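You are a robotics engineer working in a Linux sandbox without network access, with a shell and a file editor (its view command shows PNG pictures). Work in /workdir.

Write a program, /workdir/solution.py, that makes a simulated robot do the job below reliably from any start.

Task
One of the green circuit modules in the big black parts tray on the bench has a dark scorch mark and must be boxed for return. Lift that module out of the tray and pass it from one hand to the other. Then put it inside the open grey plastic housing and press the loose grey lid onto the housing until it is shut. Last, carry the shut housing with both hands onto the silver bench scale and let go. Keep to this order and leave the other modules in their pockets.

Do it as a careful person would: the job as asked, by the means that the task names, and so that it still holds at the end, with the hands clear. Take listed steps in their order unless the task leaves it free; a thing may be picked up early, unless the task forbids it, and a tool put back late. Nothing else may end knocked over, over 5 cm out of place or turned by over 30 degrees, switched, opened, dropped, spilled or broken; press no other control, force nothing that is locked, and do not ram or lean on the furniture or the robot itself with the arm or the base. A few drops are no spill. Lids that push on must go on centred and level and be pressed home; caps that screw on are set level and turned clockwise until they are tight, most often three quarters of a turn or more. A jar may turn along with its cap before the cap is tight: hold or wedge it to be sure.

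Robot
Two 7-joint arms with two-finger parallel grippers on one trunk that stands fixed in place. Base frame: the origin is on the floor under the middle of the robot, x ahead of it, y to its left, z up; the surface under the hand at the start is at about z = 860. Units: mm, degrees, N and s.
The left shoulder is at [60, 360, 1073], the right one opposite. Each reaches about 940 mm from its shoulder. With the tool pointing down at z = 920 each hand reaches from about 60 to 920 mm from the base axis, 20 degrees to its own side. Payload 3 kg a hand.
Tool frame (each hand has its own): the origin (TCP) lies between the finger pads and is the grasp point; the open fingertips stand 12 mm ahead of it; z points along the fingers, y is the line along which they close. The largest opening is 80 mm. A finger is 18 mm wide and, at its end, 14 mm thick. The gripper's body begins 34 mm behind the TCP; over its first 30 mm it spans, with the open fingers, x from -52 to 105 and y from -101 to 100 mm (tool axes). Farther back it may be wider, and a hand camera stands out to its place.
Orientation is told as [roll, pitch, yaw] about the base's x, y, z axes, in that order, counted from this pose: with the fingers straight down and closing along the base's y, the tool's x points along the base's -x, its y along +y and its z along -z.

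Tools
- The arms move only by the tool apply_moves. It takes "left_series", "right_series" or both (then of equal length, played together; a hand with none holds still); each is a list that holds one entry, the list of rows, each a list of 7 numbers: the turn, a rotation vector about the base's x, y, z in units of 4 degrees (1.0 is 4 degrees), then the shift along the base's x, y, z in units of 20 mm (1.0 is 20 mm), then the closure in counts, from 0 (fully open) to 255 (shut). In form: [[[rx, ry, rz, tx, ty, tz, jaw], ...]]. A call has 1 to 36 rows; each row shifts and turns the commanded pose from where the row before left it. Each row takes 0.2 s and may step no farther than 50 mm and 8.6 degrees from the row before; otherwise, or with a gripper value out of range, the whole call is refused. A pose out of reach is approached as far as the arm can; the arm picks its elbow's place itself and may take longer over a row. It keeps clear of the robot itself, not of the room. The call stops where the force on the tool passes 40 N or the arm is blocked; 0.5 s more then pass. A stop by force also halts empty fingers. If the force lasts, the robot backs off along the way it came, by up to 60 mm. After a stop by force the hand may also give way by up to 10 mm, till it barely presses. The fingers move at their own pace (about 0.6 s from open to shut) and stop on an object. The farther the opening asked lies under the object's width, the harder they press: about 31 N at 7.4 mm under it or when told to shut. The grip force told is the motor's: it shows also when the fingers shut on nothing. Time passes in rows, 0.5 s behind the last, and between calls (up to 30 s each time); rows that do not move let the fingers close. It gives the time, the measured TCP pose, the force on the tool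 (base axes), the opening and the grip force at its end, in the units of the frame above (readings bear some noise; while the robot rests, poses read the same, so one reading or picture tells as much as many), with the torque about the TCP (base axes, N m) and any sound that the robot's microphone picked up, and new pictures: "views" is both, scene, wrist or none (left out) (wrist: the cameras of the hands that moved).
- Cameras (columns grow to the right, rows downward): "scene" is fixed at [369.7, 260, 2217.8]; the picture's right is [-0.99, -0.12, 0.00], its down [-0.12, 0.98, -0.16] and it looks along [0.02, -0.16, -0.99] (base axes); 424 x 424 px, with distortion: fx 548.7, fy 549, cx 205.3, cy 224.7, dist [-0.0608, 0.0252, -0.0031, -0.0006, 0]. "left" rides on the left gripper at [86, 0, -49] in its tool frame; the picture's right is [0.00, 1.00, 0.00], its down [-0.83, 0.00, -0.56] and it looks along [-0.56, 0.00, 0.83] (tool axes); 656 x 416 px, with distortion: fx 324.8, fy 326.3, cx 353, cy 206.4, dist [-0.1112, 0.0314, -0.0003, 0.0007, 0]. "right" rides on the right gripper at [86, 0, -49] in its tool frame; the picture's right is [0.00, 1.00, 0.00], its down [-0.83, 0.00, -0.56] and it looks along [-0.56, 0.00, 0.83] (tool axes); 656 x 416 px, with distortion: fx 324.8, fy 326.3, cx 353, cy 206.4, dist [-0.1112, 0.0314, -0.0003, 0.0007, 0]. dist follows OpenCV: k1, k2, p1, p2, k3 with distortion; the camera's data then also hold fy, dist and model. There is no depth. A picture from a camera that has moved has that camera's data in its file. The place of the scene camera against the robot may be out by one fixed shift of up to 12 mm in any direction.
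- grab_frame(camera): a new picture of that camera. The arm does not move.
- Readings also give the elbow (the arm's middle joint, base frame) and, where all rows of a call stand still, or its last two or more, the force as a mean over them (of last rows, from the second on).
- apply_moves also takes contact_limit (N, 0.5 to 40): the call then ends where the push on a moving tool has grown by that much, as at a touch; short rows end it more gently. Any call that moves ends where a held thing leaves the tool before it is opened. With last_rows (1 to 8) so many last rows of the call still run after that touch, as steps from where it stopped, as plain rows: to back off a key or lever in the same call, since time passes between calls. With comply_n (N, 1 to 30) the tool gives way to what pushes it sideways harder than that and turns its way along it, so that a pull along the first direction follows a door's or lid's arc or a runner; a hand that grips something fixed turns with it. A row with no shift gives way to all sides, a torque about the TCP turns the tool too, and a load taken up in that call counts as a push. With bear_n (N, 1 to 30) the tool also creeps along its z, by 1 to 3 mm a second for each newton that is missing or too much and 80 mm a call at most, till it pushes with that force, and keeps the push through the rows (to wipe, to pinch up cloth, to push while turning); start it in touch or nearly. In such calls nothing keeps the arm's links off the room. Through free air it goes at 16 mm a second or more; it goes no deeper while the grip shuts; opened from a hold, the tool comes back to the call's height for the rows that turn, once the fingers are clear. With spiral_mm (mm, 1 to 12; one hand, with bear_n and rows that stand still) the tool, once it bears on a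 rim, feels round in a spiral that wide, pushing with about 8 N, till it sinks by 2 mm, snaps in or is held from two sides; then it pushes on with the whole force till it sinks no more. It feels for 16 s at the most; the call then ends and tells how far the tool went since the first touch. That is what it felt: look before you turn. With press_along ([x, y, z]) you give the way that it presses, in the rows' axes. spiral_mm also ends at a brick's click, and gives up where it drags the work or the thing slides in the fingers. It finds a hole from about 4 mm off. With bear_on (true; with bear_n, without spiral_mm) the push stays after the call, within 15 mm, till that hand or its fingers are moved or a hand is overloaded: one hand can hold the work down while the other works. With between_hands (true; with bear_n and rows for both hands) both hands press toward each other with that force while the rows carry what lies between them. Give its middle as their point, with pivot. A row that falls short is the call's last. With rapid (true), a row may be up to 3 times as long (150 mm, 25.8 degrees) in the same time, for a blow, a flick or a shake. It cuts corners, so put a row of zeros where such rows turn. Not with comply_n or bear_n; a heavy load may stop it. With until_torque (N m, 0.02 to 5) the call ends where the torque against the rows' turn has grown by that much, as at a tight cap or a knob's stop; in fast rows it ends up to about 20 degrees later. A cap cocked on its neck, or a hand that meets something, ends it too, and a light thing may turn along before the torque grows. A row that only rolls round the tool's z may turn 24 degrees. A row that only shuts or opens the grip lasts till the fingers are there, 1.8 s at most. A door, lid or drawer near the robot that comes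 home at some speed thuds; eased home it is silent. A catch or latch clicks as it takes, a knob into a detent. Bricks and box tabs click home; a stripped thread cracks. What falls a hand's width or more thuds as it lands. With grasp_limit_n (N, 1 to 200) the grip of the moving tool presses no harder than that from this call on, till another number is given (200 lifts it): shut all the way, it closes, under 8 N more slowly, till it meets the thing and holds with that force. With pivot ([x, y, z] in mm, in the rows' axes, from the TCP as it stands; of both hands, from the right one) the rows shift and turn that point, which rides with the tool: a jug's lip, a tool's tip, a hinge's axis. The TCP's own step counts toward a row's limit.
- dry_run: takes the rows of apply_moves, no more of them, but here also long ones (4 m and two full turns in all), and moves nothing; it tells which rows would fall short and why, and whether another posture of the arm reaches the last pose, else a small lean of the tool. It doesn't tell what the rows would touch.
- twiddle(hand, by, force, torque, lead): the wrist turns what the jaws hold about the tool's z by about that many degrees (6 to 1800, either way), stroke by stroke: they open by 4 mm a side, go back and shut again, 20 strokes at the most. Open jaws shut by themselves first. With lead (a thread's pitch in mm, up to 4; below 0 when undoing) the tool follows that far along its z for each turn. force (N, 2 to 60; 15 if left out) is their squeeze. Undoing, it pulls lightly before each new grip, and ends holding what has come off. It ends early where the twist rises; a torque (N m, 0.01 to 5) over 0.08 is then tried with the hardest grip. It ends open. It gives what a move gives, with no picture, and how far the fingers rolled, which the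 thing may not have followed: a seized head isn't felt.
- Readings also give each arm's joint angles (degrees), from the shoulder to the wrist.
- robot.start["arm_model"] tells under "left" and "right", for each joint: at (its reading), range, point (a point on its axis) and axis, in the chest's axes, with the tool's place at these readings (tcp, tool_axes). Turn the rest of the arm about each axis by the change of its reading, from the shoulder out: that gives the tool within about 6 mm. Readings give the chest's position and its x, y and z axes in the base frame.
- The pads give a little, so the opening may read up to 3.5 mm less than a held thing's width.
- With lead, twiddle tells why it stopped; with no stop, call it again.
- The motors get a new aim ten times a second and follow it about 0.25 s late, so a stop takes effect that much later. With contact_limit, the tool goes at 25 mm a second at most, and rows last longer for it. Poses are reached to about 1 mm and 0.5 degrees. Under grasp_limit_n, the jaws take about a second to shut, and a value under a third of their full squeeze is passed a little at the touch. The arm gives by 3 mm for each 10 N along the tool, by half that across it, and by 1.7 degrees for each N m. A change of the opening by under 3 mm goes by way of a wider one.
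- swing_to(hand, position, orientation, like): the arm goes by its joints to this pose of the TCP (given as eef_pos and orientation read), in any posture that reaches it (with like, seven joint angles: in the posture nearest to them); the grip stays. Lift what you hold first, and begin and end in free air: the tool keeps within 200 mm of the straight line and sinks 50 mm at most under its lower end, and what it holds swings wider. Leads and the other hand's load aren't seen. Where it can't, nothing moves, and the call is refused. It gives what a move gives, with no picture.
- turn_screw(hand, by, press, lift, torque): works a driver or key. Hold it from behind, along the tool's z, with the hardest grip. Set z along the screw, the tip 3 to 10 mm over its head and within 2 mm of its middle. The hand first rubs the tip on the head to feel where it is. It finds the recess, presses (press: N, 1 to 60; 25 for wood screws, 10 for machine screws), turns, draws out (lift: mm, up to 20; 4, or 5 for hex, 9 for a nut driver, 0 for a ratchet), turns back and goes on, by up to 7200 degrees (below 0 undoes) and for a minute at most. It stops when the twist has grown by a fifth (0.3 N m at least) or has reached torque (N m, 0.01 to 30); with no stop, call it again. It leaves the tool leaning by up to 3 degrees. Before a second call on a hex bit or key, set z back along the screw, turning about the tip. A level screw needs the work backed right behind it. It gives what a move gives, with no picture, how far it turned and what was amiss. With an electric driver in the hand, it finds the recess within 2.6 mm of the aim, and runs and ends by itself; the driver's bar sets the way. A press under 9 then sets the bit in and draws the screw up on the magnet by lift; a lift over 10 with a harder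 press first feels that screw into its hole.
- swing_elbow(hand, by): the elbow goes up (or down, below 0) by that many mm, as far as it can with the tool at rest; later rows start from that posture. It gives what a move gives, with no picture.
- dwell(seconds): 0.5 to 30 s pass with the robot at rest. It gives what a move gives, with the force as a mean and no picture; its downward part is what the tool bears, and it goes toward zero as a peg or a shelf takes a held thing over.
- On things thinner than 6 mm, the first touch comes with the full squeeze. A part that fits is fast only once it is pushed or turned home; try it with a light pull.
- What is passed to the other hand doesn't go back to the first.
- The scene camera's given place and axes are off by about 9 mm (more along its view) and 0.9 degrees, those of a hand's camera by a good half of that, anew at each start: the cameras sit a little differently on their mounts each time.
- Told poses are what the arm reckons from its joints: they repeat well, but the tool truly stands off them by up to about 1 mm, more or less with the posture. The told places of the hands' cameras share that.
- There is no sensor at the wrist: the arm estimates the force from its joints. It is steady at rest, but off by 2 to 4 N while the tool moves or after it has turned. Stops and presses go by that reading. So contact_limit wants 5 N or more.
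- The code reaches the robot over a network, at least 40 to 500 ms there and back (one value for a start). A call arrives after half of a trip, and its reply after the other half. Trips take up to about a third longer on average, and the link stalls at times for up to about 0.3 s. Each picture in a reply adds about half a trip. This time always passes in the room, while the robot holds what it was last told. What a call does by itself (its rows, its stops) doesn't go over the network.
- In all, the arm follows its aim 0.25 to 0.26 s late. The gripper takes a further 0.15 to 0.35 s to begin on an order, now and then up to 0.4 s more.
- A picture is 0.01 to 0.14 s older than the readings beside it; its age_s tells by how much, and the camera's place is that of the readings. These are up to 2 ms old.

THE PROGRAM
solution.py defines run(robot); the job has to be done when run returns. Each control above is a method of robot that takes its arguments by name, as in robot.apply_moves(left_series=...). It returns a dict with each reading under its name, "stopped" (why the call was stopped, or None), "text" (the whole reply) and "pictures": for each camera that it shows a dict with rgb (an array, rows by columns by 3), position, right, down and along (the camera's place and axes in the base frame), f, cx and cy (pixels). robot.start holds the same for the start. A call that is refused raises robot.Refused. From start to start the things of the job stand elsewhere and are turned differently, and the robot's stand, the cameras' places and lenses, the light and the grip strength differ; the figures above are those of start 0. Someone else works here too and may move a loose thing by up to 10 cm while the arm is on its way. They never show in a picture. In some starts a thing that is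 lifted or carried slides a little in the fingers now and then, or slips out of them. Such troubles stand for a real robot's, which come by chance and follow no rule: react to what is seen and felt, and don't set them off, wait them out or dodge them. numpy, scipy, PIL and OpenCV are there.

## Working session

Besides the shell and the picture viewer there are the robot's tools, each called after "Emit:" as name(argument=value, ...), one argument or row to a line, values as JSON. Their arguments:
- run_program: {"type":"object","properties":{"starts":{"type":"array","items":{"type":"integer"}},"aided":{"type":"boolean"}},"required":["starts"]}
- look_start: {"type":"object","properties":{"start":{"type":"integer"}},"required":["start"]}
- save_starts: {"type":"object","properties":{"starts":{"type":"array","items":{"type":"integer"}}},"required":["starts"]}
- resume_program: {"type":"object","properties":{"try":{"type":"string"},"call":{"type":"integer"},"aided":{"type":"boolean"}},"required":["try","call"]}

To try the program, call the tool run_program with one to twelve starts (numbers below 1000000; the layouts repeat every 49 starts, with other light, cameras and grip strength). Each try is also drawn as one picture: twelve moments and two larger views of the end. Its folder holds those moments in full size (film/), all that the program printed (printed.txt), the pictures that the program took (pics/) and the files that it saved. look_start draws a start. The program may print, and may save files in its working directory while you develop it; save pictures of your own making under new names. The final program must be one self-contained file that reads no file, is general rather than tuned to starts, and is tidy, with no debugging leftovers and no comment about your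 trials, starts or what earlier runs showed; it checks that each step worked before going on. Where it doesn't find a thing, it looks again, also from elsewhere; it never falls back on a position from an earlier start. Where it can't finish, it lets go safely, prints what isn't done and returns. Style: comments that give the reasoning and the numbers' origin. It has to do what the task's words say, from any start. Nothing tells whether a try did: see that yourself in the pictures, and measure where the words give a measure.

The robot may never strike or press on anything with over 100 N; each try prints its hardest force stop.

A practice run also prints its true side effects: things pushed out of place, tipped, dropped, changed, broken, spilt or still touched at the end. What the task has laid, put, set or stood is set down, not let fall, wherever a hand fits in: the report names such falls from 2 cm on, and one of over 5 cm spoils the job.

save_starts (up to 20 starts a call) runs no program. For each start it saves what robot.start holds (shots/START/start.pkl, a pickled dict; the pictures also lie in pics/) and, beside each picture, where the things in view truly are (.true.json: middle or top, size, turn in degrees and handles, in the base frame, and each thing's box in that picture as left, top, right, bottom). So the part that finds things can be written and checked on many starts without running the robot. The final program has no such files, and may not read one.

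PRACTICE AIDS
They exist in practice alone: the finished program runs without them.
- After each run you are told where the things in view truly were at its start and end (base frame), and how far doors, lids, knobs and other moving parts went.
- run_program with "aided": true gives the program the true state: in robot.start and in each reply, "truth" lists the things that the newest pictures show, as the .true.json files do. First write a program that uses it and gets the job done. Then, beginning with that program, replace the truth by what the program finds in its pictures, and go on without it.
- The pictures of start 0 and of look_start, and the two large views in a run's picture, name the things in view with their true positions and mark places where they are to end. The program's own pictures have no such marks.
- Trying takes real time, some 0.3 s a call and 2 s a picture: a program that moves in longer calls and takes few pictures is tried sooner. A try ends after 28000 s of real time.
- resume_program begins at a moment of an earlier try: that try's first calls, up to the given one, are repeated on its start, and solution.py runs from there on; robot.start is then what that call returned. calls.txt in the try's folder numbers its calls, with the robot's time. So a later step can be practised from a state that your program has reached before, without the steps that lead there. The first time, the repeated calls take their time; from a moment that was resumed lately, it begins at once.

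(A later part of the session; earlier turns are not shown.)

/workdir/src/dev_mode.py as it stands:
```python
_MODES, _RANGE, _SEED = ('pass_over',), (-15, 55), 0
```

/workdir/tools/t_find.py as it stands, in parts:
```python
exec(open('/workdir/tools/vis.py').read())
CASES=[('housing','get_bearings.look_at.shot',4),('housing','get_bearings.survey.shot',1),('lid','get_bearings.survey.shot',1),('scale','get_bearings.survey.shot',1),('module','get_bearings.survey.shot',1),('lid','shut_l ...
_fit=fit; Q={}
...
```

```bash
cd /workdir; sed -n '/^9[5-9] /,/^20[0-1] /p' runs/027_start238/log.txt | cut -c1-250 | sed -e 's/shut_lid\.//' | grep -v -E "look_at\.(travel|jaws)|park" | head -110
```

```text
96 PIC right box_module.module_is_in.locate.look_at  
    spot housing 1 q0.79 err [-0.2 -0.8 -0.1] yaw -0.2 tilt 0.1/0 cpu 0
    slide None cpu 0
98 PIC right pick.take_up.locate.look_at  
    spot lid 1 q0.64 err [-0.6  0.5 -0.5] yaw -0.0 tilt 0.3/0 cpu 2
99 t277 pick.take_up.grasp.jaws 6 r [456, -180, 1053] F[0, -2, 0] w56.0 J[4, -14, 18, 134, 8, 68, 18]  
100 t284 pick.take_up.grasp.travel.move 30 r [492, -214, 990] F[-2, 1, 3] w56.0 J[22, -15, -4, 154, -16, 24, -147]  
101 PIC right pick.take_up.grasp  
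    track lid q0.77 err [-0.3 -0.9  0.3] yaw 0.3 tilt 0.3/0 moved [ 0.3 -1.4  0.8 -0.2 -0.1  0.3]
102 t287 pick.take_up.grasp.move 5 r [491, -212, 953] F[-1, 2, 2] w56.0 J[21, -10, -3, 155, -20, 19, -144]  
103 t290 pick.take_up.grasp.feel 13 r [492, -212, 925] F[0, 0, 0] w56.0 J[20, -5, -3, 155, -24, 14, -141]  
104 t292 pick.take_up.grasp.shut_on.jaws 6 r [491, -212, 925] F[0, 0, -2] w42.8 J[20, -5, -3, 155, -25, 14, -140]  
105 t294 pick.take_up.move 5 r [492, -213, 951] F[1, 0, -2] w42.8 J[21, -9, -3, 155, -20, 18, -144]  
106 t299 put_lid_on.travel.move 19 r [381, 76, 992] F[1, -1, 0] w42.8 J[30, 11, 29, 117, -22, 66, -42]  
107 PIC right put_lid_on  | lid ([395.0, 126.0, 979.0], -158.0, 5) 
    in_hand lid q0.70 err [-0.3 -0.9  0.9] yaw 1.0 tilt 4.2/5 vs nominal [ 1.1 -0.4 -1.   3.7  1.9  0.7]
108 PIC right put_lid_on  
    track housing q0.64 err [-0.7 -1.1 -0.3] yaw -0.3 tilt 0.0/0 moved [-0.6 -0.4 -0.2 -0.  -0.  -0.1]
109 t304 put_lid_on.move 13 r [408, 26, 938] F[1, 0, -1] w41.6 J[27, 14, 26, 122, -20, 62, -47]  
110 t306 put_lid_on.feel 8 r [407, 26, 920] F[-1, 1, 2] w41.6 J[27, 15, 26, 122, -21, 59, -46]  
111 t308 put_lid_on.move 6 r [403, 15, 919] F[-1, 0, 0] w41.6 J[26, 14, 26, 125, -21, 58, -46]  
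112 t311 put_lid_on.move 10 r [401, 13, 912] F[-1, -1, 4] w41.6 J[25, 12, 25, 129, -21, 52, -46]  
113 t313 put_lid_on.feel 13 r [401, 13, 911] F[-2, 1, 2] w41.6 J[25, 12, 26, 129, -21, 52, -46] STOP stopped in row 4 (right hand): the force on the tool changed by as much as was asked; the commanded pose now l 
114 t315 put_lid_on.let_go.jaws 6 r [401, 13, 912] F[-2, 1, 0] w55.6 J[25, 12, 25, 129, -21, 52, -46]  
115 t317 put_lid_on.let_go.move 4 r [401, 13, 936] F[-1, 0, 2] w55.6 J[25, 9, 26, 128, -19, 54, -48]  
116 t319 press_lid.jaws 6 r [401, 13, 936] F[-2, 1, 2] w0.0 J[25, 9, 26, 128, -19, 54, -48]  
117 t322 press_lid.move 8 r [415, 68, 931] F[-1, 1, 2] w0.0 J[30, 18, 26, 117, -26, 60, -40]  
118 t324 press_lid.feel 13 r [415, 69, 920] F[1, -2, 2] w0.0 J[30, 19, 25, 117, -28, 58, -39] STOP stopped in row 10 (right hand): the force on the tool changed by as much as was asked; the commanded pose now  
119 t326 press_lid.move 5 r [415, 68, 953] F[-1, -2, 0] w0.0 J[30, 16, 26, 116, -25, 63, -42]  
    proud 4.1
PRINT Setback: the lid is not shut
120 t328 start_over.back_off 5 l [420, 530, 1164] F[0, 0, 0] w30.4 J[-39, -30, 11, 134, 6, 75, -30] r [415, 68, 1004] F[0, -3, 0] w0.0 J[29, 12, 27, 113, -22, 68, -45]  
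STATE 120
124 PIC right pick.take_up.inspect.look_at  | module ([421.0, 67.0, 879.0], -156.0, 0) | housing ([421.0, 67.0, 879.0], 23.0, 0) | lid ([414.0, 64.0, 899.0], -158.0, 4) 
126 PIC right pick.take_up.inspect.look_at  
128 PIC right pick.take_up.inspect.look_at  
    confirm lid q0.71 err [-0.1  0.  -0.1] yaw 0.3 tilt 4.2/4
    GRIP lid [33.5 45.6 -5. ] w 43.0 pitch 18 lean 18
129 t348 pick.take_up.grasp.jaws 6 r [410, 70, 1064] F[1, -1, 0] w55.6 J[27, 3, 28, 117, -17, 64, -77]  
130 t351 pick.take_up.grasp.travel.move 10 r [396, 11, 973] F[0, 0, 1] w55.6 J[26, 3, 27, 130, -23, 55, -44]  
131 PIC right pick.take_up.grasp  
    track lid q0.72 err [-0.  -0.5  0.7] yaw 0.2 tilt 4.2/4 moved [ 0.  -0.5  0.8  0.4 -0.  -0.1]
132 t353 pick.take_up.grasp.move 5 r [396, 12, 937] F[1, -2, -2] w55.6 J[27, 7, 26, 131, -27, 52, -40]  
133 t357 pick.take_up.grasp.feel 12 r [398, 13, 909] F[-1, 1, 1] w55.6 J[27, 11, 25, 131, -30, 49, -37]  
134 t359 pick.take_up.grasp.shut_on.jaws 6 r [399, 13, 908] F[-1, 1, 2] w42.8 J[27, 11, 25, 131, -30, 49, -37]  
135 t361 pick.take_up.move 5 r [398, 13, 934] F[0, 0, 0] w42.8 J[27, 8, 26, 131, -27, 51, -40]  
139 PIC left locate.look_at  | lid ([431.0, -339.0, 1002.0], -90.0, 6) 
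    spot housing 1 q0.82 err [-0.2 -0.7 -0. ] yaw 0.3 tilt 0.1/0 cpu 0
    slide None cpu 0
141 t380 put_lid_on.travel.move 23 r [383, 72, 994] F[0, 3, 2] w42.8 J[34, 10, 24, 117, -20, 66, -44]  
142 PIC right put_lid_on  | lid ([397.0, 122.0, 978.0], -156.0, 9) 
    in_hand lid q0.68 err [ 0.1 -1.7  2. ] yaw 0.4 tilt 8.2/9 vs nominal [ 1.  -0.3 -2.6  7.9  3.3  0.9]
143 PIC right put_lid_on  
    track housing q0.67 err [-0.3 -1.  -0.1] yaw -0.1 tilt 0.2/0 moved [-0.1 -0.2 -0.1 -0.  -0.  -0.4]
144 t386 put_lid_on.move 17 r [410, 22, 937] F[-2, 2, 2] w41.6 J[29, 12, 22, 123, -15, 58, -53]  
145 t388 put_lid_on.feel 8 r [411, 22, 919] F[2, 0, 3] w41.6 J[29, 14, 21, 124, -16, 56, -52]  
146 t390 put_lid_on.move 6 r [405, 12, 919] F[2, -1, -1] w41.6 J[28, 12, 21, 126, -16, 55, -52]  
147 t393 put_lid_on.move 11 r [405, 8, 910] F[0, 1, 3] w41.6 J[28, 11, 21, 130, -16, 49, -52]  
148 t395 put_lid_on.feel 13 r [405, 8, 910] F[0, 2, 0] w41.6 J[28, 11, 21, 130, -16, 49, -53] STOP stopped in row 4 (right hand): the force on the tool changed by as much as was asked; the commanded pose now l 
149 t397 put_lid_on.let_go.jaws 6 r [404, 8, 911] F[0, 0, 1] w55.6 J[28, 11, 21, 130, -16, 48, -53]  
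150 t399 put_lid_on.let_go.move 4 r [404, 7, 936] F[2, -2, 1] w55.6 J[27, 8, 22, 130, -13, 52, -54]  
151 t401 press_lid.jaws 6 r [404, 7, 935] F[1, -1, 1] w0.0 J[27, 8, 22, 130, -13, 52, -54]  
152 t404 press_lid.move 8 r [417, 65, 930] F[0, -2, 1] w0.0 J[34, 18, 21, 117, -25, 59, -43]  
153 t406 press_lid.feel 13 r [418, 66, 920] F[1, 1, 2] w0.0 J[34, 19, 21, 117, -26, 58, -42] STOP stopped in row 9 (right hand): the force on the tool changed by as much as was asked; the commanded pose now l 
154 t408 press_lid.move 5 r [416, 64, 952] F[1, 1, -1] w0.0 J[33, 16, 22, 116, -24, 62, -44]  
    proud 4.3
PRINT Setback: the lid is not shut
155 t410 start_over.back_off 5 l [420, 530, 1166] F[0, 2, 0] w80.0 J[-38, -30, 11, 134, 5, 76, -30] r [416, 64, 1006] F[0, 1, -1] w0.0 J[33, 11, 23, 114, -21, 68, -48]  
STATE 155
159 PIC right pick.take_up.inspect.look_at  | module ([427.0, 65.0, 879.0], -156.0, 0) | housing ([424.0, 63.0, 879.0], 24.0, 0) | lid ([417.0, 59.0, 899.0], -157.0, 4) 
161 PIC right pick.take_up.inspect.look_at  
163 PIC right pick.take_up.inspect.look_at  
    confirm lid q0.73 err [-0.5  0.1 -0.3] yaw 0.5 tilt 4.1/4
    GRIP lid [33.5 45.6 -5. ] w 43.0 pitch 18 lean 18
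164 t430 pick.take_up.grasp.jaws 6 r [410, 68, 1066] F[2, 2, 0] w55.6 J[31, 2, 24, 117, -16, 63, -77]  
165 t433 pick.take_up.grasp.travel.move 10 r [402, 6, 972] F[0, 1, 0] w55.6 J[29, 3, 23, 131, -23, 54, -46]  
166 PIC right pick.take_up.grasp  
    track lid q0.73 err [-0.3 -0.6  0.5] yaw 0.4 tilt 4.1/4 moved [ 0.1 -0.7  0.8  0.6  0.1 -0.2]
167 t435 pick.take_up.grasp.move 5 r [401, 7, 937] F[0, 2, 0] w55.6 J[30, 7, 22, 132, -26, 51, -42]  
168 t438 pick.take_up.grasp.feel 12 r [402, 8, 908] F[1, 0, 0] w55.6 J[30, 10, 22, 132, -30, 48, -39]  
169 t440 pick.take_up.grasp.shut_on.jaws 6 r [402, 8, 909] F[0, 0, 2] w42.8 J[30, 10, 22, 132, -30, 48, -39]  
170 t442 pick.take_up.move 5 r [402, 8, 934] F[0, -1, 1] w42.8 J[30, 7, 22, 131, -27, 51, -42]  
173 PIC left locate.look_at  | housing ([424.0, 62.0, 879.0], 24.0, 0) | lid ([432.0, -339.0, 1006.0], -90.0, 0) 
    spot housing 1 q0.81 err [-0.6 -1.2 -0. ] yaw 0.0 tilt 0.2/0 cpu 0
    slide (array([  6.1, -15.8,   0. ,   0. ,   0. ,   0. ]), 3.5) cpu 1
174 t454 make_room.grasp.jaws 6 l [480, 62, 1018] F[-2, 3, 0] w24.0 J[-14, 22, 48, 105, 4, 88, 36]  
175 t457 make_room.grasp.travel.move 11 l [399, 120, 986] F[0, 0, 0] w24.0 J[-13, -23, 49, 149, 23, 50, 42]  
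176 PIC left make_room.grasp  | lid ([432.0, -339.0, 1005.0], -90.0, 0) 
    track housing q0.75 err [-1.6 -0.7  0. ] yaw -0.1 tilt 0.5/0 moved [-0.8  0.6  0.1  0.5 -0.2 -0.2]
177 t460 make_room.grasp.move 8 l [400, 121, 924] F[1, 1, 0] w24.0 J[-17, -13, 54, 152, 18, 37, 46]  
178 t463 make_room.grasp.feel 13 l [400, 120, 896] F[0, 0, 0] w24.0 J[-20, -6, 57, 153, 12, 31, 50]  
179 t466 make_room.grasp.shut_on.jaws 6 l [400, 120, 896] F[0, -1, 0] w3.6 J[-20, -6, 57, 153, 12, 31, 50]  
180 t468 make_room.feel 9 l [387, 132, 896] F[1, -4, 7] w3.6 J[-20, -10, 58, 156, 18, 31, 46]  
181 t471 make_room.let_go.jaws 6 l [387, 132, 896] F[0, -2, 1] w24.8 J[-20, -10, 58, 156, 18, 31, 46]  
182 t473 make_room.let_go.move 6 l [387, 132, 940] F[0, 0, -1] w24.8 J[-14, -20, 51, 154, 24, 41, 41]  
185 PIC left make_room.locate.look_at  | module ([414.0, 77.0, 879.0], -156.0, 0) | housing ([411.0, 74.0, 879.0], 24.0, 0) 
    spot housing 1 q0.81 err [-0.5 -1.2 -0.2] yaw 0.5 tilt 0.1/0 cpu 0
    slide None cpu 0
187 t488 put_lid_on.travel.move 22 r [374, 78, 994] F[0, -1, 0] w42.8 J[36, 10, 23, 118, -20, 66, -44]  
188 PIC right put_lid_on  | lid ([387.0, 128.0, 982.0], -156.0, 1) 
    in_hand lid q0.71 err [ 0.4 -1.1  1.3] yaw 0.7 tilt 0.3/1 vs nominal [ 0.8  0.5  1.1 -0.3 -0.1  0.1]
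189 PIC right put_lid_on  
    track housing q0.64 err [-0.8 -1.3 -0. ] yaw 0.2 tilt 0.1/0 moved [-0.3 -0.2  0.1 -0.1 -0.  -0.3]
190 t493 put_lid_on.move 13 r [401, 30, 937] F[0, -1, 1] w42.8 J[34, 13, 21, 122, -24, 62, -45]  
191 t495 put_lid_on.feel 8 r [400, 30, 919] F[0, 0, 0] w42.8 J[34, 15, 20, 123, -25, 60, -44]  
192 t497 put_lid_on.move 6 r [397, 20, 919] F[1, -1, -2] w42.8 J[33, 13, 20, 125, -25, 58, -45]  
193 t500 put_lid_on.move 11 r [395, 17, 910] F[0, 0, -1] w42.8 J[33, 12, 20, 129, -26, 52, -44]  
194 t502 put_lid_on.feel 12 r [396, 17, 909] F[0, 1, 1] w42.8 J[33, 12, 20, 129, -25, 52, -44] STOP stopped in row 5 (right hand): the force on the tool changed by as much as was asked; the commanded pose now l 
195 t504 put_lid_on.let_go.jaws 6 r [396, 17, 909] F[0, 1, 0] w56.0 J[33, 12, 20, 129, -25, 52, -44]  
196 t506 put_lid_on.let_go.move 4 r [396, 17, 934] F[1, -2, 0] w56.0 J[32, 9, 21, 128, -23, 54, -46]  
```

```bash
cd /workdir; sed -n '/^79 /,/^97 /p' runs/027_start235/log.txt | cut -c1-300
```

```text
79 t216 box_module.put_module_in.travel.park.move 15 l [420, 530, 1113] F[0, 0, 1] w30.8 J[-28, -28, 3, 140, 1, 68, -26]  
80 t220 box_module.put_module_in.travel.move 16 r [379, 179, 987] F[-2, 0, -4] w73.6 J[57, 13, 2, 119, 14, 35, 12]  
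81 PIC right box_module.put_module_in  | module ([414.0, 183.0, 977.0], -142.0, 15) 
    in_hand module side q0.41 err [-0.1 -0.   0.8] yaw 0.3 tilt 15.5/15 vs nominal [ 0.5  0.7 -0.7 -0.2 -0.4  0.2]
82 PIC right box_module.put_module_in  
    track housing q0.66 err [-0.1  0.6  0.9] yaw 0.4 tilt 0.3/0 moved [ 0.7 -0.4 -0.5  0.1 -0.3  0. ]
83 t222 box_module.put_module_in.move 4 r [378, 178, 955] F[-1, -2, -5] w73.6 J[56, 16, 2, 120, 15, 31, 11]  
84 t225 box_module.put_module_in.feel 21 r [378, 180, 942] F[1, 0, 1] w73.6 J[56, 17, 3, 120, 16, 30, 11] STOP stopped in row 8 (right hand): the force on the tool changed by as much as was asked; the commanded pose now l 
PRINT Setback: the module met the housing on its way in
85 t227 start_over.back_off 8 l [420, 530, 1203] F[0, 1, 0] w30.8 J[-28, -29, 2, 128, 1, 81, -26] r [378, 180, 1033] F[-1, -1, 2] w73.6 J[56, 10, 2, 116, 13, 41, 14]  
STATE 85
86 t230 box_module.locate.look_at.jaws 6 l [420, 530, 1203] F[0, 1, 0] w80.0 J[-28, -29, 2, 128, 1, 81, -26]  
87 t234 box_module.locate.look_at.travel.park.move 21 r [418, -322, 1006] F[0, 1, 5] w73.6 J[33, -34, -34, 158, -2, 49, -86]  
88 t238 box_module.locate.look_at.travel.move 9 l [473, 186, 1020] F[1, 0, 2] w80.0 J[-10, 7, 29, 117, 8, 89, 18]  
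89 PIC left box_module.locate.look_at  | module ([437.0, -291.0, 1003.0], -90.0, 0) 
    spot housing 1 q0.79 err [-0.9  1.1  0.8] yaw 0.1 tilt 0.2/0 cpu 0
    slide None cpu 0
90 t241 box_module.put_module_in.travel.park.move 9 l [419, 532, 1112] F[0, 2, 1] w80.0 J[-29, -28, 3, 141, 1, 67, -26]  
91 t247 box_module.put_module_in.travel.move 28 r [380, 178, 988] F[1, 2, 2] w73.6 J[56, 13, 2, 119, 15, 35, 12]  
92 PIC right box_module.put_module_in  | module ([415.0, 182.0, 977.0], -142.0, 16) 
    in_hand module side q0.38 err [-0.6 -0.2  1.3] yaw 0.2 tilt 16.3/16 vs nominal [ 0.2  0.2 -0.6 -0.3 -0.5  0.2]
93 PIC right box_module.put_module_in  
    track housing q0.66 err [-0.3  0.5  0.9] yaw 0.4 tilt 0.2/0 moved [ 0.7 -0.6  0.1  0.2 -0.3  0.3]
94 t249 box_module.put_module_in.move 5 r [378, 179, 955] F[1, 1, 2] w73.6 J[56, 16, 3, 120, 15, 31, 12]  
95 t254 box_module.put_module_in.feel 21 r [378, 179, 907] F[-2, 0, -2] w73.6 J[55, 21, 4, 121, 16, 25, 9]  
96 PIC right box_module.put_module_in.check_housing  | module ([413.0, 184.0, 896.0], -142.0, 15) 
    check_housing housing q0.61 err [-0.2  0.   0.6] yaw 0.4 tilt 0.4/0 moved [ 0.1 -0.4 -0.4  0.1 -0.1 -0. ]
97 t256 box_module.put_module_in.let_go.jaws 6 r [379, 179, 907] F[0, 0, 0] w80.0 J[55, 21, 4, 121, 16, 25, 9]  
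```

```bash
cd /workdir; echo "_MODES, _RANGE, _SEED = ('put_module_in', 'put_lid_on'), (-15, 55), 1" > src/dev_mode.py; ./build.sh dev_log.py dev_drop.py dev_mode.py
```

```text
1841 ../solution.py
```

Emit:
run_program(
  starts=[200,201,202,204,205,206,207,208],
  aided=true,
)

```text
start 200: the program ran to its end; ended at 904 s after 341 calls; force stops 1, the hardest at 40 N; side effects: none; picture: runs/028_start200/film.png
truly, at the start (base frame, mm): scorched control module middle [689.0, 120.0, 924.0], turned 0.0 degrees; module housing middle [509.0, 74.0, 879.0], turned 93.0 degrees; bench scale middle [454.0, 374.0, 869.0], turned -163.0 degrees; control module middle [689.0, -201.0, 924.0], turned 0.0 degrees; yellow lot label middle [607.0, 145.0, 906.0], turned -90.0 degrees; housing lid middle [500.0, -230.0, 913.0], turned -90.0 degrees; control module middle [792.0, -40.0, 924.0], turned 0.0 degrees; duct tape middle [480.0, -230.0, 884.0], turned -90.0 degrees; green test button middle [695.0, 367.0, 921.0], slid to -0.0 (shut 0.0, open 4.0); control module middle [689.0, -360.0, 924.0], turned 0.0 degrees; bench scale tare button middle [377.0, 441.0, 879.0], slid to -0.0 (shut 0.0, open 2.0); control module middle [896.0, -201.0, 924.0], turned 0.0 degrees; control module middle [791.0, -360.0, 924.0], turned 0.0 degrees; bench parts tray middle [895.0, -120.0, 912.0], turned 0.0 degrees; tester power switch middle [695.0, 525.0, 927.0], turned to 0.0 degrees (shut 0.0, open 90.0); control module middle [895.0, 119.0, 924.0], turned 0.0 degrees
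truly, at the end (base frame, mm): scorched control module middle [457.0, 377.0, 897.0], turned -135.0 degrees; module housing middle [458.0, 375.0, 897.0], turned 44.0 degrees; bench scale middle [454.0, 374.0, 869.0], turned -163.0 degrees; housing lid middle [458.0, 375.0, 914.0], turned -136.0 degrees; bench scale tare button middle [377.0, 441.0, 879.0], slid to -0.0 (shut 0.0, open 2.0); tester power switch middle [695.0, 525.0, 927.0], turned to 0.0 degrees (shut 0.0, open 90.0); control module middle [690.0, -360.0, 924.0], turned 0.0 degrees; duct tape middle [480.0, -230.0, 884.0], turned -90.0 degrees; green test button middle [695.0, 367.0, 921.0], slid to -0.0 (shut 0.0, open 4.0); control module middle [792.0, -360.0, 924.0], turned 0.0 degrees; control module middle [690.0, -201.0, 924.0], turned 0.0 degrees
truly, parts that move: green test button slides from 0 (shut) to 4 (open) mm: -0 at the start, -0 to -0 on the way, -0 at the end; bench scale tare button slides from 0 (shut) to 2 (open) mm: -0 at the start, -0 to -0 on the way, -0 at the end; tester power switch turns from 0 (shut) to 90 (open) degrees: 0 at the start, 0 to 0 on the way, 0 at the end; tester lid turns from 0 (shut) to 100 (open) degrees: 0 at the start, 0 to 0 on the way, 0 at the end; sprung test probes slides from 0 (shut) to 5 (open) mm: -0 at the start, -0 to -0 on the way, -0 at the end; right bench drawer slides from 0 (shut) to 220 (open) mm: 0 at the start, 0 to 0 on the way, 0 at the end
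Setback: the fingers met something on their way to the housing
Setback: a move was stopped (stopped in row 22 (left hand): the held thing left the tool; the commanded pose is now the
Setback: the fingers met something on their way to the module
Setback: a move was stopped (stopped in row 5 (left hand): the force on the tool passed its limit at 40 N (the readings
Setback: a move was stopped (stopped in row 8 (right hand): the held thing left the tool; the commanded pose is now the
Setback: injected drop

start 201: the program ran to its end; ended at 1320 s after 340 calls; force stops 0; side effects: mod was dropped, not set down; housing was dragged, not carried; scorched control module was let fall 14 cm into its place; picture: runs/028_start201/film.png
truly, at the start (base frame, mm): scorched control module middle [734.0, 114.0, 924.0], turned 0.0 degrees; module housing middle [544.0, -49.0, 879.0], turned 81.0 degrees; bench scale middle [447.0, 166.0, 869.0], turned 68.0 degrees; bench scale tare button middle [548.0, 184.0, 879.0], slid to -0.0 (shut 0.0, open 2.0); control module middle [734.0, -207.0, 924.0], turned 0.0 degrees; yellow lot label middle [652.0, 139.0, 906.0], turned -90.0 degrees; green test button middle [695.0, 417.0, 921.0], slid to -0.0 (shut 0.0, open 4.0); control module middle [734.0, -366.0, 924.0], turned 0.0 degrees; housing lid middle [500.0, -180.0, 913.0], turned -90.0 degrees; control module middle [836.0, -366.0, 924.0], turned 0.0 degrees; duct tape middle [480.0, -180.0, 884.0], turned -90.0 degrees; control module middle [837.0, -46.0, 924.0], turned 0.0 degrees; control module middle [941.0, -207.0, 924.0], turned 0.0 degrees; tester power switch middle [695.0, 575.0, 927.0], turned to 0.0 degrees (shut 0.0, open 90.0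); control module middle [940.0, -367.0, 924.0], turned 0.0 degrees; bench parts tray middle [940.0, -126.0, 912.0], turned 0.0 degrees
truly, at the end (base frame, mm): scorched control module middle [586.0, -87.0, 869.0], turned -149.0 degrees; module housing middle [427.0, -26.0, 879.0], turned 81.0 degrees; bench scale middle [447.0, 166.0, 869.0], turned 68.0 degrees; tester power switch middle [695.0, 575.0, 927.0], turned to 0.0 degrees (shut 0.0, open 90.0); green test button middle [695.0, 417.0, 921.0], slid to -0.0 (shut 0.0, open 4.0); control module middle [734.0, -366.0, 924.0], turned 0.0 degrees; duct tape middle [480.0, -180.0, 884.0], turned -90.0 degrees; housing lid middle [517.0, -146.0, 906.0], turned -145.0 degrees; bench scale tare button middle [548.0, 184.0, 879.0], slid to -0.0 (shut 0.0, open 2.0)
truly, parts that move: bench scale tare button slides from 0 (shut) to 2 (open) mm: -0 at the start, -0 to -0 on the way, -0 at the end; green test button slides from 0 (shut) to 4 (open) mm: -0 at the start, -0 to -0 on the way, -0 at the end; tester power switch turns from 0 (shut) to 90 (open) degrees: 0 at the start, 0 to 0 on the way, 0 at the end; tester lid turns from 0 (shut) to 100 (open) degrees: 0 at the start, 0 to 0 on the way, 0 at the end; right bench drawer slides from 0 (shut) to 220 (open) mm: 0 at the start, 0 to 0 on the way, 0 at the end
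Setback: injected drop
Setback: the module is nowhere to be seen
Setback: the module is nowhere to be seen
Setback: the module is nowhere to be seen
Not done: passing the module and putting it in the housing; shutting the lid; carrying the housing onto the scale

start 202: the program ran to its end; ended at 1690 s after 451 calls; force stops 0; side effects: mod was dropped, not set down; scorched control module was let fall 10 cm into its place; picture: runs/028_start202/film.png
truly, at the start (base frame, mm): scorched control module middle [734.0, 81.0, 924.0], turned 0.0 degrees; module housing middle [489.0, 42.0, 879.0], turned -94.0 degrees; bench scale middle [504.0, 331.0, 869.0], turned 156.0 degrees; housing lid middle [500.0, -180.0, 913.0], turned -90.0 degrees; duct tape middle [480.0, -180.0, 884.0], turned -90.0 degrees; bench scale tare button middle [488.0, 432.0, 879.0], slid to -0.0 (shut 0.0, open 2.0); green test button middle [695.0, 417.0, 921.0], slid to -0.0 (shut 0.0, open 4.0); control module middle [734.0, -240.0, 924.0], turned 0.0 degrees; yellow lot label middle [652.0, 106.0, 906.0], turned -90.0 degrees; tester power switch middle [695.0, 575.0, 927.0], turned to 0.0 degrees (shut 0.0, open 90.0); control module middle [837.0, -79.0, 924.0], turned 0.0 degrees; tester lid middle [846.0, 495.0, 963.0], turned to 0.0 degrees (shut 0.0, open 100.0); sprung test probes middle [835.0, 494.0, 935.0], slid to -0.0 (shut 0.0, open 5.0); control module middle [734.0, -399.0, 924.0], turned 0.0 degrees
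truly, at the end (base frame, mm): scorched control module middle [487.0, 42.0, 879.0], turned -123.0 degrees; module housing middle [488.0, 42.0, 879.0], turned -123.0 degrees; bench scale middle [504.0, 331.0, 869.0], turned 156.0 degrees; bench scale tare button middle [488.0, 432.0, 879.0], slid to -0.0 (shut 0.0, open 2.0); green test button middle [695.0, 417.0, 921.0], slid to -0.0 (shut 0.0, open 4.0); control module middle [734.0, -399.0, 924.0], turned 0.0 degrees; duct tape middle [480.0, -180.0, 884.0], turned -90.0 degrees; control module middle [734.0, -240.0, 924.0], turned 0.0 degrees
truly, parts that move: bench scale tare button slides from 0 (shut) to 2 (open) mm: -0 at the start, -0 to -0 on the way, -0 at the end; green test button slides from 0 (shut) to 4 (open) mm: -0 at the start, -0 to -0 on the way, -0 at the end; tester power switch turns from 0 (shut) to 90 (open) degrees: 0 at the start, 0 to 0 on the way, 0 at the end; tester lid turns from 0 (shut) to 100 (open) degrees: 0 at the start, 0 to 0 on the way, 0 at the end; sprung test probes slides from 0 (shut) to 5 (open) mm: -0 at the start, -0 to -0 on the way, -0 at the end; right bench drawer slides from 0 (shut) to 220 (open) mm: 0 at the start, 0 to 0 on the way, 0 at the end
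Setback: injected drop
Setback: injected drop
Setback: the lid is nowhere to be seen
Setback: the lid is nowhere to be seen
Setback: the lid is nowhere to be seen
Not done: shutting the lid; carrying the housing onto the scale

start 204: the program ran to its end; ended at 644 s after 223 calls; force stops 0; side effects: none; picture: runs/028_start204/film.png
truly, at the start (base frame, mm): scorched control module middle [769.0, 120.0, 924.0], turned 0.0 degrees; module housing middle [402.0, -62.0, 879.0], turned -8.0 degrees; bench scale middle [478.0, 330.0, 869.0], turned 164.0 degrees; housing lid middle [500.0, -230.0, 913.0], turned -90.0 degrees; yellow lot label middle [687.0, 145.0, 906.0], turned -90.0 degrees; duct tape middle [480.0, -230.0, 884.0], turned -90.0 degrees; bench scale tare button middle [448.0, 427.0, 879.0], slid to -0.0 (shut 0.0, open 2.0); green test button middle [695.0, 367.0, 921.0], slid to -0.0 (shut 0.0, open 4.0); control module middle [769.0, -201.0, 924.0], turned 0.0 degrees; control module middle [769.0, -360.0, 924.0], turned 0.0 degrees; tester power switch middle [695.0, 525.0, 927.0], turned to 0.0 degrees (shut 0.0, open 90.0); control module middle [872.0, -40.0, 924.0], turned 0.0 degrees
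truly, at the end (base frame, mm): scorched control module middle [475.0, 335.0, 897.0], turned 172.0 degrees; module housing middle [476.0, 335.0, 897.0], turned -9.0 degrees; bench scale middle [478.0, 330.0, 869.0], turned 164.0 degrees; bench scale tare button middle [448.0, 427.0, 879.0], slid to -0.0 (shut 0.0, open 2.0); housing lid middle [476.0, 335.0, 914.0], turned 171.0 degrees; tester power switch middle [695.0, 525.0, 927.0], turned to 0.0 degrees (shut 0.0, open 90.0); duct tape middle [480.0, -230.0, 884.0], turned -90.0 degrees; green test button middle [695.0, 367.0, 921.0], slid to -0.0 (shut 0.0, open 4.0); control module middle [769.0, -360.0, 924.0], turned 0.0 degrees
truly, parts that move: bench scale tare button slides from 0 (shut) to 2 (open) mm: -0 at the start, -0 to -0 on the way, -0 at the end; green test button slides from 0 (shut) to 4 (open) mm: -0 at the start, -0 to -0 on the way, -0 at the end; tester power switch turns from 0 (shut) to 90 (open) degrees: 0 at the start, 0 to 0 on the way, 0 at the end; right bench drawer slides from 0 (shut) to 220 (open) mm: 0 at the start, 0 to 0 on the way, 0 at the end; tester lid turns from 0 (shut) to 100 (open) degrees: 0 at the start, 0 to 0 on the way, 0 at the end; sprung test probes slides from 0 (shut) to 5 (open) mm: -0 at the start, -0 to -0 on the way, -0 at the end
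Setback: injected drop
Setback: injected drop

start 205: the program ran to its end; ended at 663 s after 220 calls; force stops 0; side effects: mod was dropped, not set down; scorched control module was let fall 14 cm into its place; picture: runs/028_start205/film.png
truly, at the start (base frame, mm): scorched control module middle [724.0, 170.0, 924.0], turned 0.0 degrees; module housing middle [451.0, 55.0, 879.0], turned 49.0 degrees; bench scale middle [481.0, 320.0, 869.0], turned -152.0 degrees; housing lid middle [450.0, -180.0, 913.0], turned -90.0 degrees; duct tape middle [430.0, -180.0, 884.0], turned -90.0 degrees; control module middle [724.0, -151.0, 924.0], turned 0.0 degrees; green test button middle [645.0, 417.0, 921.0], slid to -0.0 (shut 0.0, open 4.0); yellow lot label middle [642.0, 195.0, 906.0], turned -90.0 degrees; control module middle [724.0, -310.0, 924.0], turned 0.0 degrees; tester lid middle [796.0, 495.0, 963.0], turned to 0.0 degrees (shut 0.0, open 100.0); control module middle [827.0, 10.0, 924.0], turned 0.0 degrees; bench scale tare button middle [392.0, 370.0, 879.0], slid to -0.0 (shut 0.0, open 2.0); sprung test probes middle [785.0, 494.0, 935.0], slid to -0.0 (shut 0.0, open 5.0); tester power switch middle [645.0, 575.0, 927.0], turned to 0.0 degrees (shut 0.0, open 90.0); control module middle [826.0, -310.0, 924.0], turned 0.0 degrees
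truly, at the end (base frame, mm): scorched control module middle [487.0, 319.0, 897.0], turned 51.0 degrees; module housing middle [486.0, 318.0, 897.0], turned 51.0 degrees; bench scale middle [481.0, 320.0, 869.0], turned -152.0 degrees; bench scale tare button middle [392.0, 370.0, 879.0], slid to -0.0 (shut 0.0, open 2.0); tester power switch middle [645.0, 575.0, 927.0], turned to 0.0 degrees (shut 0.0, open 90.0); housing lid middle [486.0, 318.0, 914.0], turned 51.0 degrees; green test button middle [645.0, 417.0, 921.0], slid to -0.0 (shut 0.0, open 4.0); duct tape middle [430.0, -180.0, 884.0], turned -90.0 degrees; tester lid middle [796.0, 495.0, 963.0], turned to 0.0 degrees (shut 0.0, open 100.0); control module middle [724.0, -310.0, 924.0], turned 0.0 degrees; sprung test probes middle [785.0, 494.0, 935.0], slid to -0.0 (shut 0.0, open 5.0)
truly, parts that move: green test button slides from 0 (shut) to 4 (open) mm: -0 at the start, -0 to -0 on the way, -0 at the end; tester lid turns from 0 (shut) to 100 (open) degrees: 0 at the start, 0 to 0 on the way, 0 at the end; bench scale tare button slides from 0 (shut) to 2 (open) mm: -0 at the start, -0 to -0 on the way, -0 at the end; sprung test probes slides from 0 (shut) to 5 (open) mm: -0 at the start, -0 to -0 on the way, -0 at the end; tester power switch turns from 0 (shut) to 90 (open) degrees: 0 at the start, 0 to 0 on the way, 0 at the end; right bench drawer slides from 0 (shut) to 220 (open) mm: 0 at the start, 0 to 0 on the way, 0 at the end; middle bench drawer slides from 0 (shut) to 220 (open) mm: 0 at the start, 0 to 0 on the way, 0 at the end
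Setback: injected drop
Setback: injected drop
Setback: a move was stopped (stopped in row 8 (right hand): the held thing left the tool; the commanded pose is now the

start 206: the program ran to its end; ended at 678 s after 238 calls; force stops 0; side effects: none; picture: runs/028_start206/film.png
truly, at the start (base frame, mm): scorched control module middle [653.0, 170.0, 924.0], turned 0.0 degrees; module housing middle [408.0, 123.0, 879.0], turned -75.0 degrees; bench scale middle [417.0, 348.0, 869.0], turned -97.0 degrees; control module middle [653.0, -151.0, 924.0], turned 0.0 degrees; control module middle [756.0, 10.0, 924.0], turned 0.0 degrees; bench scale tare button middle [325.0, 304.0, 879.0], slid to -0.0 (shut 0.0, open 2.0); housing lid middle [450.0, -180.0, 913.0], turned -90.0 degrees; control module middle [653.0, -310.0, 924.0], turned 0.0 degrees; yellow lot label middle [571.0, 195.0, 906.0], turned -90.0 degrees; duct tape middle [430.0, -180.0, 884.0], turned -90.0 degrees; control module middle [860.0, -151.0, 924.0], turned 0.0 degrees; control module middle [755.0, -310.0, 924.0], turned 0.0 degrees; green test button middle [645.0, 417.0, 921.0], slid to -0.0 (shut 0.0, open 4.0); bench parts tray middle [859.0, -70.0, 912.0], turned 0.0 degrees; control module middle [859.0, -311.0, 924.0], turned 0.0 degrees; control module middle [962.0, -151.0, 924.0], turned 0.0 degrees
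truly, at the end (base frame, mm): scorched control module middle [418.0, 352.0, 897.0], turned -56.0 degrees; module housing middle [419.0, 353.0, 897.0], turned -56.0 degrees; bench scale middle [417.0, 348.0, 869.0], turned -97.0 degrees; housing lid middle [419.0, 353.0, 914.0], turned -56.0 degrees; tester power switch middle [645.0, 575.0, 927.0], turned to 0.0 degrees (shut 0.0, open 90.0); green test button middle [645.0, 417.0, 921.0], slid to -0.0 (shut 0.0, open 4.0); bench scale tare button middle [325.0, 304.0, 879.0], slid to -0.0 (shut 0.0, open 2.0); control module middle [653.0, -310.0, 924.0], turned 0.0 degrees; duct tape middle [430.0, -180.0, 884.0], turned -90.0 degrees; tester lid middle [796.0, 495.0, 963.0], turned to 0.0 degrees (shut 0.0, open 100.0); sprung test probes middle [785.0, 494.0, 935.0], slid to -0.0 (shut 0.0, open 5.0); yellow lot label middle [571.0, 195.0, 906.0], turned -90.0 degrees; control module middle [755.0, -310.0, 924.0], turned 0.0 degrees
truly, parts that move: bench scale tare button slides from 0 (shut) to 2 (open) mm: -0 at the start, -0 to -0 on the way, -0 at the end; green test button slides from 0 (shut) to 4 (open) mm: -0 at the start, -0 to -0 on the way, -0 at the end; tester power switch turns from 0 (shut) to 90 (open) degrees: 0 at the start, 0 to 0 on the way, 0 at the end; right bench drawer slides from 0 (shut) to 220 (open) mm: 0 at the start, 0 to 0 on the way, 0 at the end; tester lid turns from 0 (shut) to 100 (open) degrees: 0 at the start, 0 to 0 on the way, 0 at the end; sprung test probes slides from 0 (shut) to 5 (open) mm: -0 at the start, -0 to -0 on the way, -0 at the end; middle bench drawer slides from 0 (shut) to 220 (open) mm: 0 at the start, 0 to 0 on the way, 0 at the end
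Setback: injected drop
Setback: injected drop

start 207: the program ran to its end; ended at 536 s after 192 calls; force stops 0; side effects: mod was dropped, not set down; scorched control module was let fall 14 cm into its place; picture: runs/028_start207/film.png
truly, at the start (base frame, mm): scorched control module middle [727.0, 170.0, 924.0], turned 0.0 degrees; module housing middle [500.0, 75.0, 879.0], turned 145.0 degrees; bench scale middle [468.0, 350.0, 869.0], turned 102.0 degrees; green test button middle [645.0, 417.0, 921.0], slid to -0.0 (shut 0.0, open 4.0); bench scale tare button middle [541.0, 422.0, 879.0], slid to -0.0 (shut 0.0, open 2.0); tester power switch middle [645.0, 575.0, 927.0], turned to 0.0 degrees (shut 0.0, open 90.0); yellow lot label middle [645.0, 195.0, 906.0], turned -90.0 degrees; housing lid middle [450.0, -180.0, 913.0], turned -90.0 degrees; tester lid middle [796.0, 495.0, 963.0], turned to 0.0 degrees (shut 0.0, open 100.0); sprung test probes middle [785.0, 494.0, 935.0], slid to -0.0 (shut 0.0, open 5.0); control module middle [727.0, -151.0, 924.0], turned 0.0 degrees; duct tape middle [430.0, -180.0, 884.0], turned -90.0 degrees; control module middle [727.0, -310.0, 924.0], turned 0.0 degrees; control module middle [829.0, -310.0, 924.0], turned 0.0 degrees
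truly, at the end (base frame, mm): scorched control module middle [469.0, 355.0, 897.0], turned 144.0 degrees; module housing middle [469.0, 354.0, 897.0], turned 145.0 degrees; bench scale middle [468.0, 350.0, 869.0], turned 102.0 degrees; housing lid middle [469.0, 354.0, 914.0], turned 144.0 degrees; bench scale tare button middle [541.0, 422.0, 879.0], slid to -0.0 (shut 0.0, open 2.0); tester power switch middle [645.0, 575.0, 927.0], turned to 0.0 degrees (shut 0.0, open 90.0); green test button middle [645.0, 417.0, 921.0], slid to -0.0 (shut 0.0, open 4.0); duct tape middle [430.0, -180.0, 884.0], turned -90.0 degrees; tester lid middle [796.0, 495.0, 963.0], turned to 0.0 degrees (shut 0.0, open 100.0); control module middle [727.0, -310.0, 924.0], turned 0.0 degrees; sprung test probes middle [785.0, 494.0, 935.0], slid to -0.0 (shut 0.0, open 5.0)
truly, parts that move: green test button slides from 0 (shut) to 4 (open) mm: -0 at the start, -0 to -0 on the way, -0 at the end; bench scale tare button slides from 0 (shut) to 2 (open) mm: -0 at the start, -0 to -0 on the way, -0 at the end; tester power switch turns from 0 (shut) to 90 (open) degrees: 0 at the start, 0 to 0 on the way, 0 at the end; tester lid turns from 0 (shut) to 100 (open) degrees: 0 at the start, 0 to 0 on the way, 0 at the end; sprung test probes slides from 0 (shut) to 5 (open) mm: -0 at the start, -0 to -0 on the way, -0 at the end; right bench drawer slides from 0 (shut) to 220 (open) mm: 0 at the start, 0 to 0 on the way, 0 at the end
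Setback: injected drop
Setback: injected drop

start 208: the program ran to its end; ended at 618 s after 206 calls; force stops 0; side effects: none; picture: runs/028_start208/film.png
truly, at the start (base frame, mm): scorched control module middle [684.0, 80.0, 924.0], turned 0.0 degrees; module housing middle [386.0, 42.0, 879.0], turned 153.0 degrees; bench scale middle [471.0, 406.0, 869.0], turned 18.0 degrees; green test button middle [645.0, 367.0, 921.0], slid to -0.0 (shut 0.0, open 4.0); control module middle [684.0, -241.0, 924.0], turned 0.0 degrees; control module middle [787.0, -80.0, 924.0], turned 0.0 degrees; bench scale tare button middle [550.0, 341.0, 879.0], slid to -0.0 (shut 0.0, open 2.0); tester lid middle [796.0, 445.0, 963.0], turned to 0.0 degrees (shut 0.0, open 100.0); tester power switch middle [645.0, 525.0, 927.0], turned to 0.0 degrees (shut 0.0, open 90.0); sprung test probes middle [785.0, 444.0, 935.0], slid to -0.0 (shut 0.0, open 5.0); housing lid middle [450.0, -230.0, 913.0], turned -90.0 degrees; yellow lot label middle [602.0, 105.0, 906.0], turned -90.0 degrees; control module middle [891.0, -241.0, 924.0], turned 0.0 degrees; bench parts tray middle [890.0, -160.0, 912.0], turned 0.0 degrees; control module middle [684.0, -400.0, 924.0], turned 0.0 degrees; duct tape middle [430.0, -230.0, 884.0], turned -90.0 degrees
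truly, at the end (base frame, mm): scorched control module middle [463.0, 414.0, 897.0], turned 134.0 degrees; module housing middle [462.0, 414.0, 897.0], turned 133.0 degrees; bench scale middle [471.0, 406.0, 869.0], turned 18.0 degrees; housing lid middle [462.0, 414.0, 914.0], turned 133.0 degrees; tester power switch middle [645.0, 525.0, 927.0], turned to 0.0 degrees (shut 0.0, open 90.0); bench scale tare button middle [550.0, 341.0, 879.0], slid to -0.0 (shut 0.0, open 2.0); green test button middle [645.0, 367.0, 921.0], slid to -0.0 (shut 0.0, open 4.0); control module middle [684.0, -400.0, 924.0], turned 0.0 degrees; duct tape middle [430.0, -230.0, 884.0], turned -90.0 degrees; tester lid middle [796.0, 445.0, 963.0], turned to 0.0 degrees (shut 0.0, open 100.0); control module middle [684.0, -241.0, 924.0], turned 0.0 degrees; control module middle [786.0, -400.0, 924.0], turned 0.0 degrees
truly, parts that move: green test button slides from 0 (shut) to 4 (open) mm: -0 at the start, -0 to -0 on the way, -0 at the end; bench scale tare button slides from 0 (shut) to 2 (open) mm: -0 at the start, -0 to -0 on the way, -0 at the end; tester lid turns from 0 (shut) to 100 (open) degrees: 0 at the start, 0 to 0 on the way, 0 at the end; tester power switch turns from 0 (shut) to 90 (open) degrees: 0 at the start, 0 to 0 on the way, 0 at the end; sprung test probes slides from 0 (shut) to 5 (open) mm: -0 at the start, -0 to -0 on the way, -0 at the end; right bench drawer slides from 0 (shut) to 220 (open) mm: 0 at the start, 0 to 0 on the way, 0 at the end
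Setback: injected drop
Setback: injected drop
```

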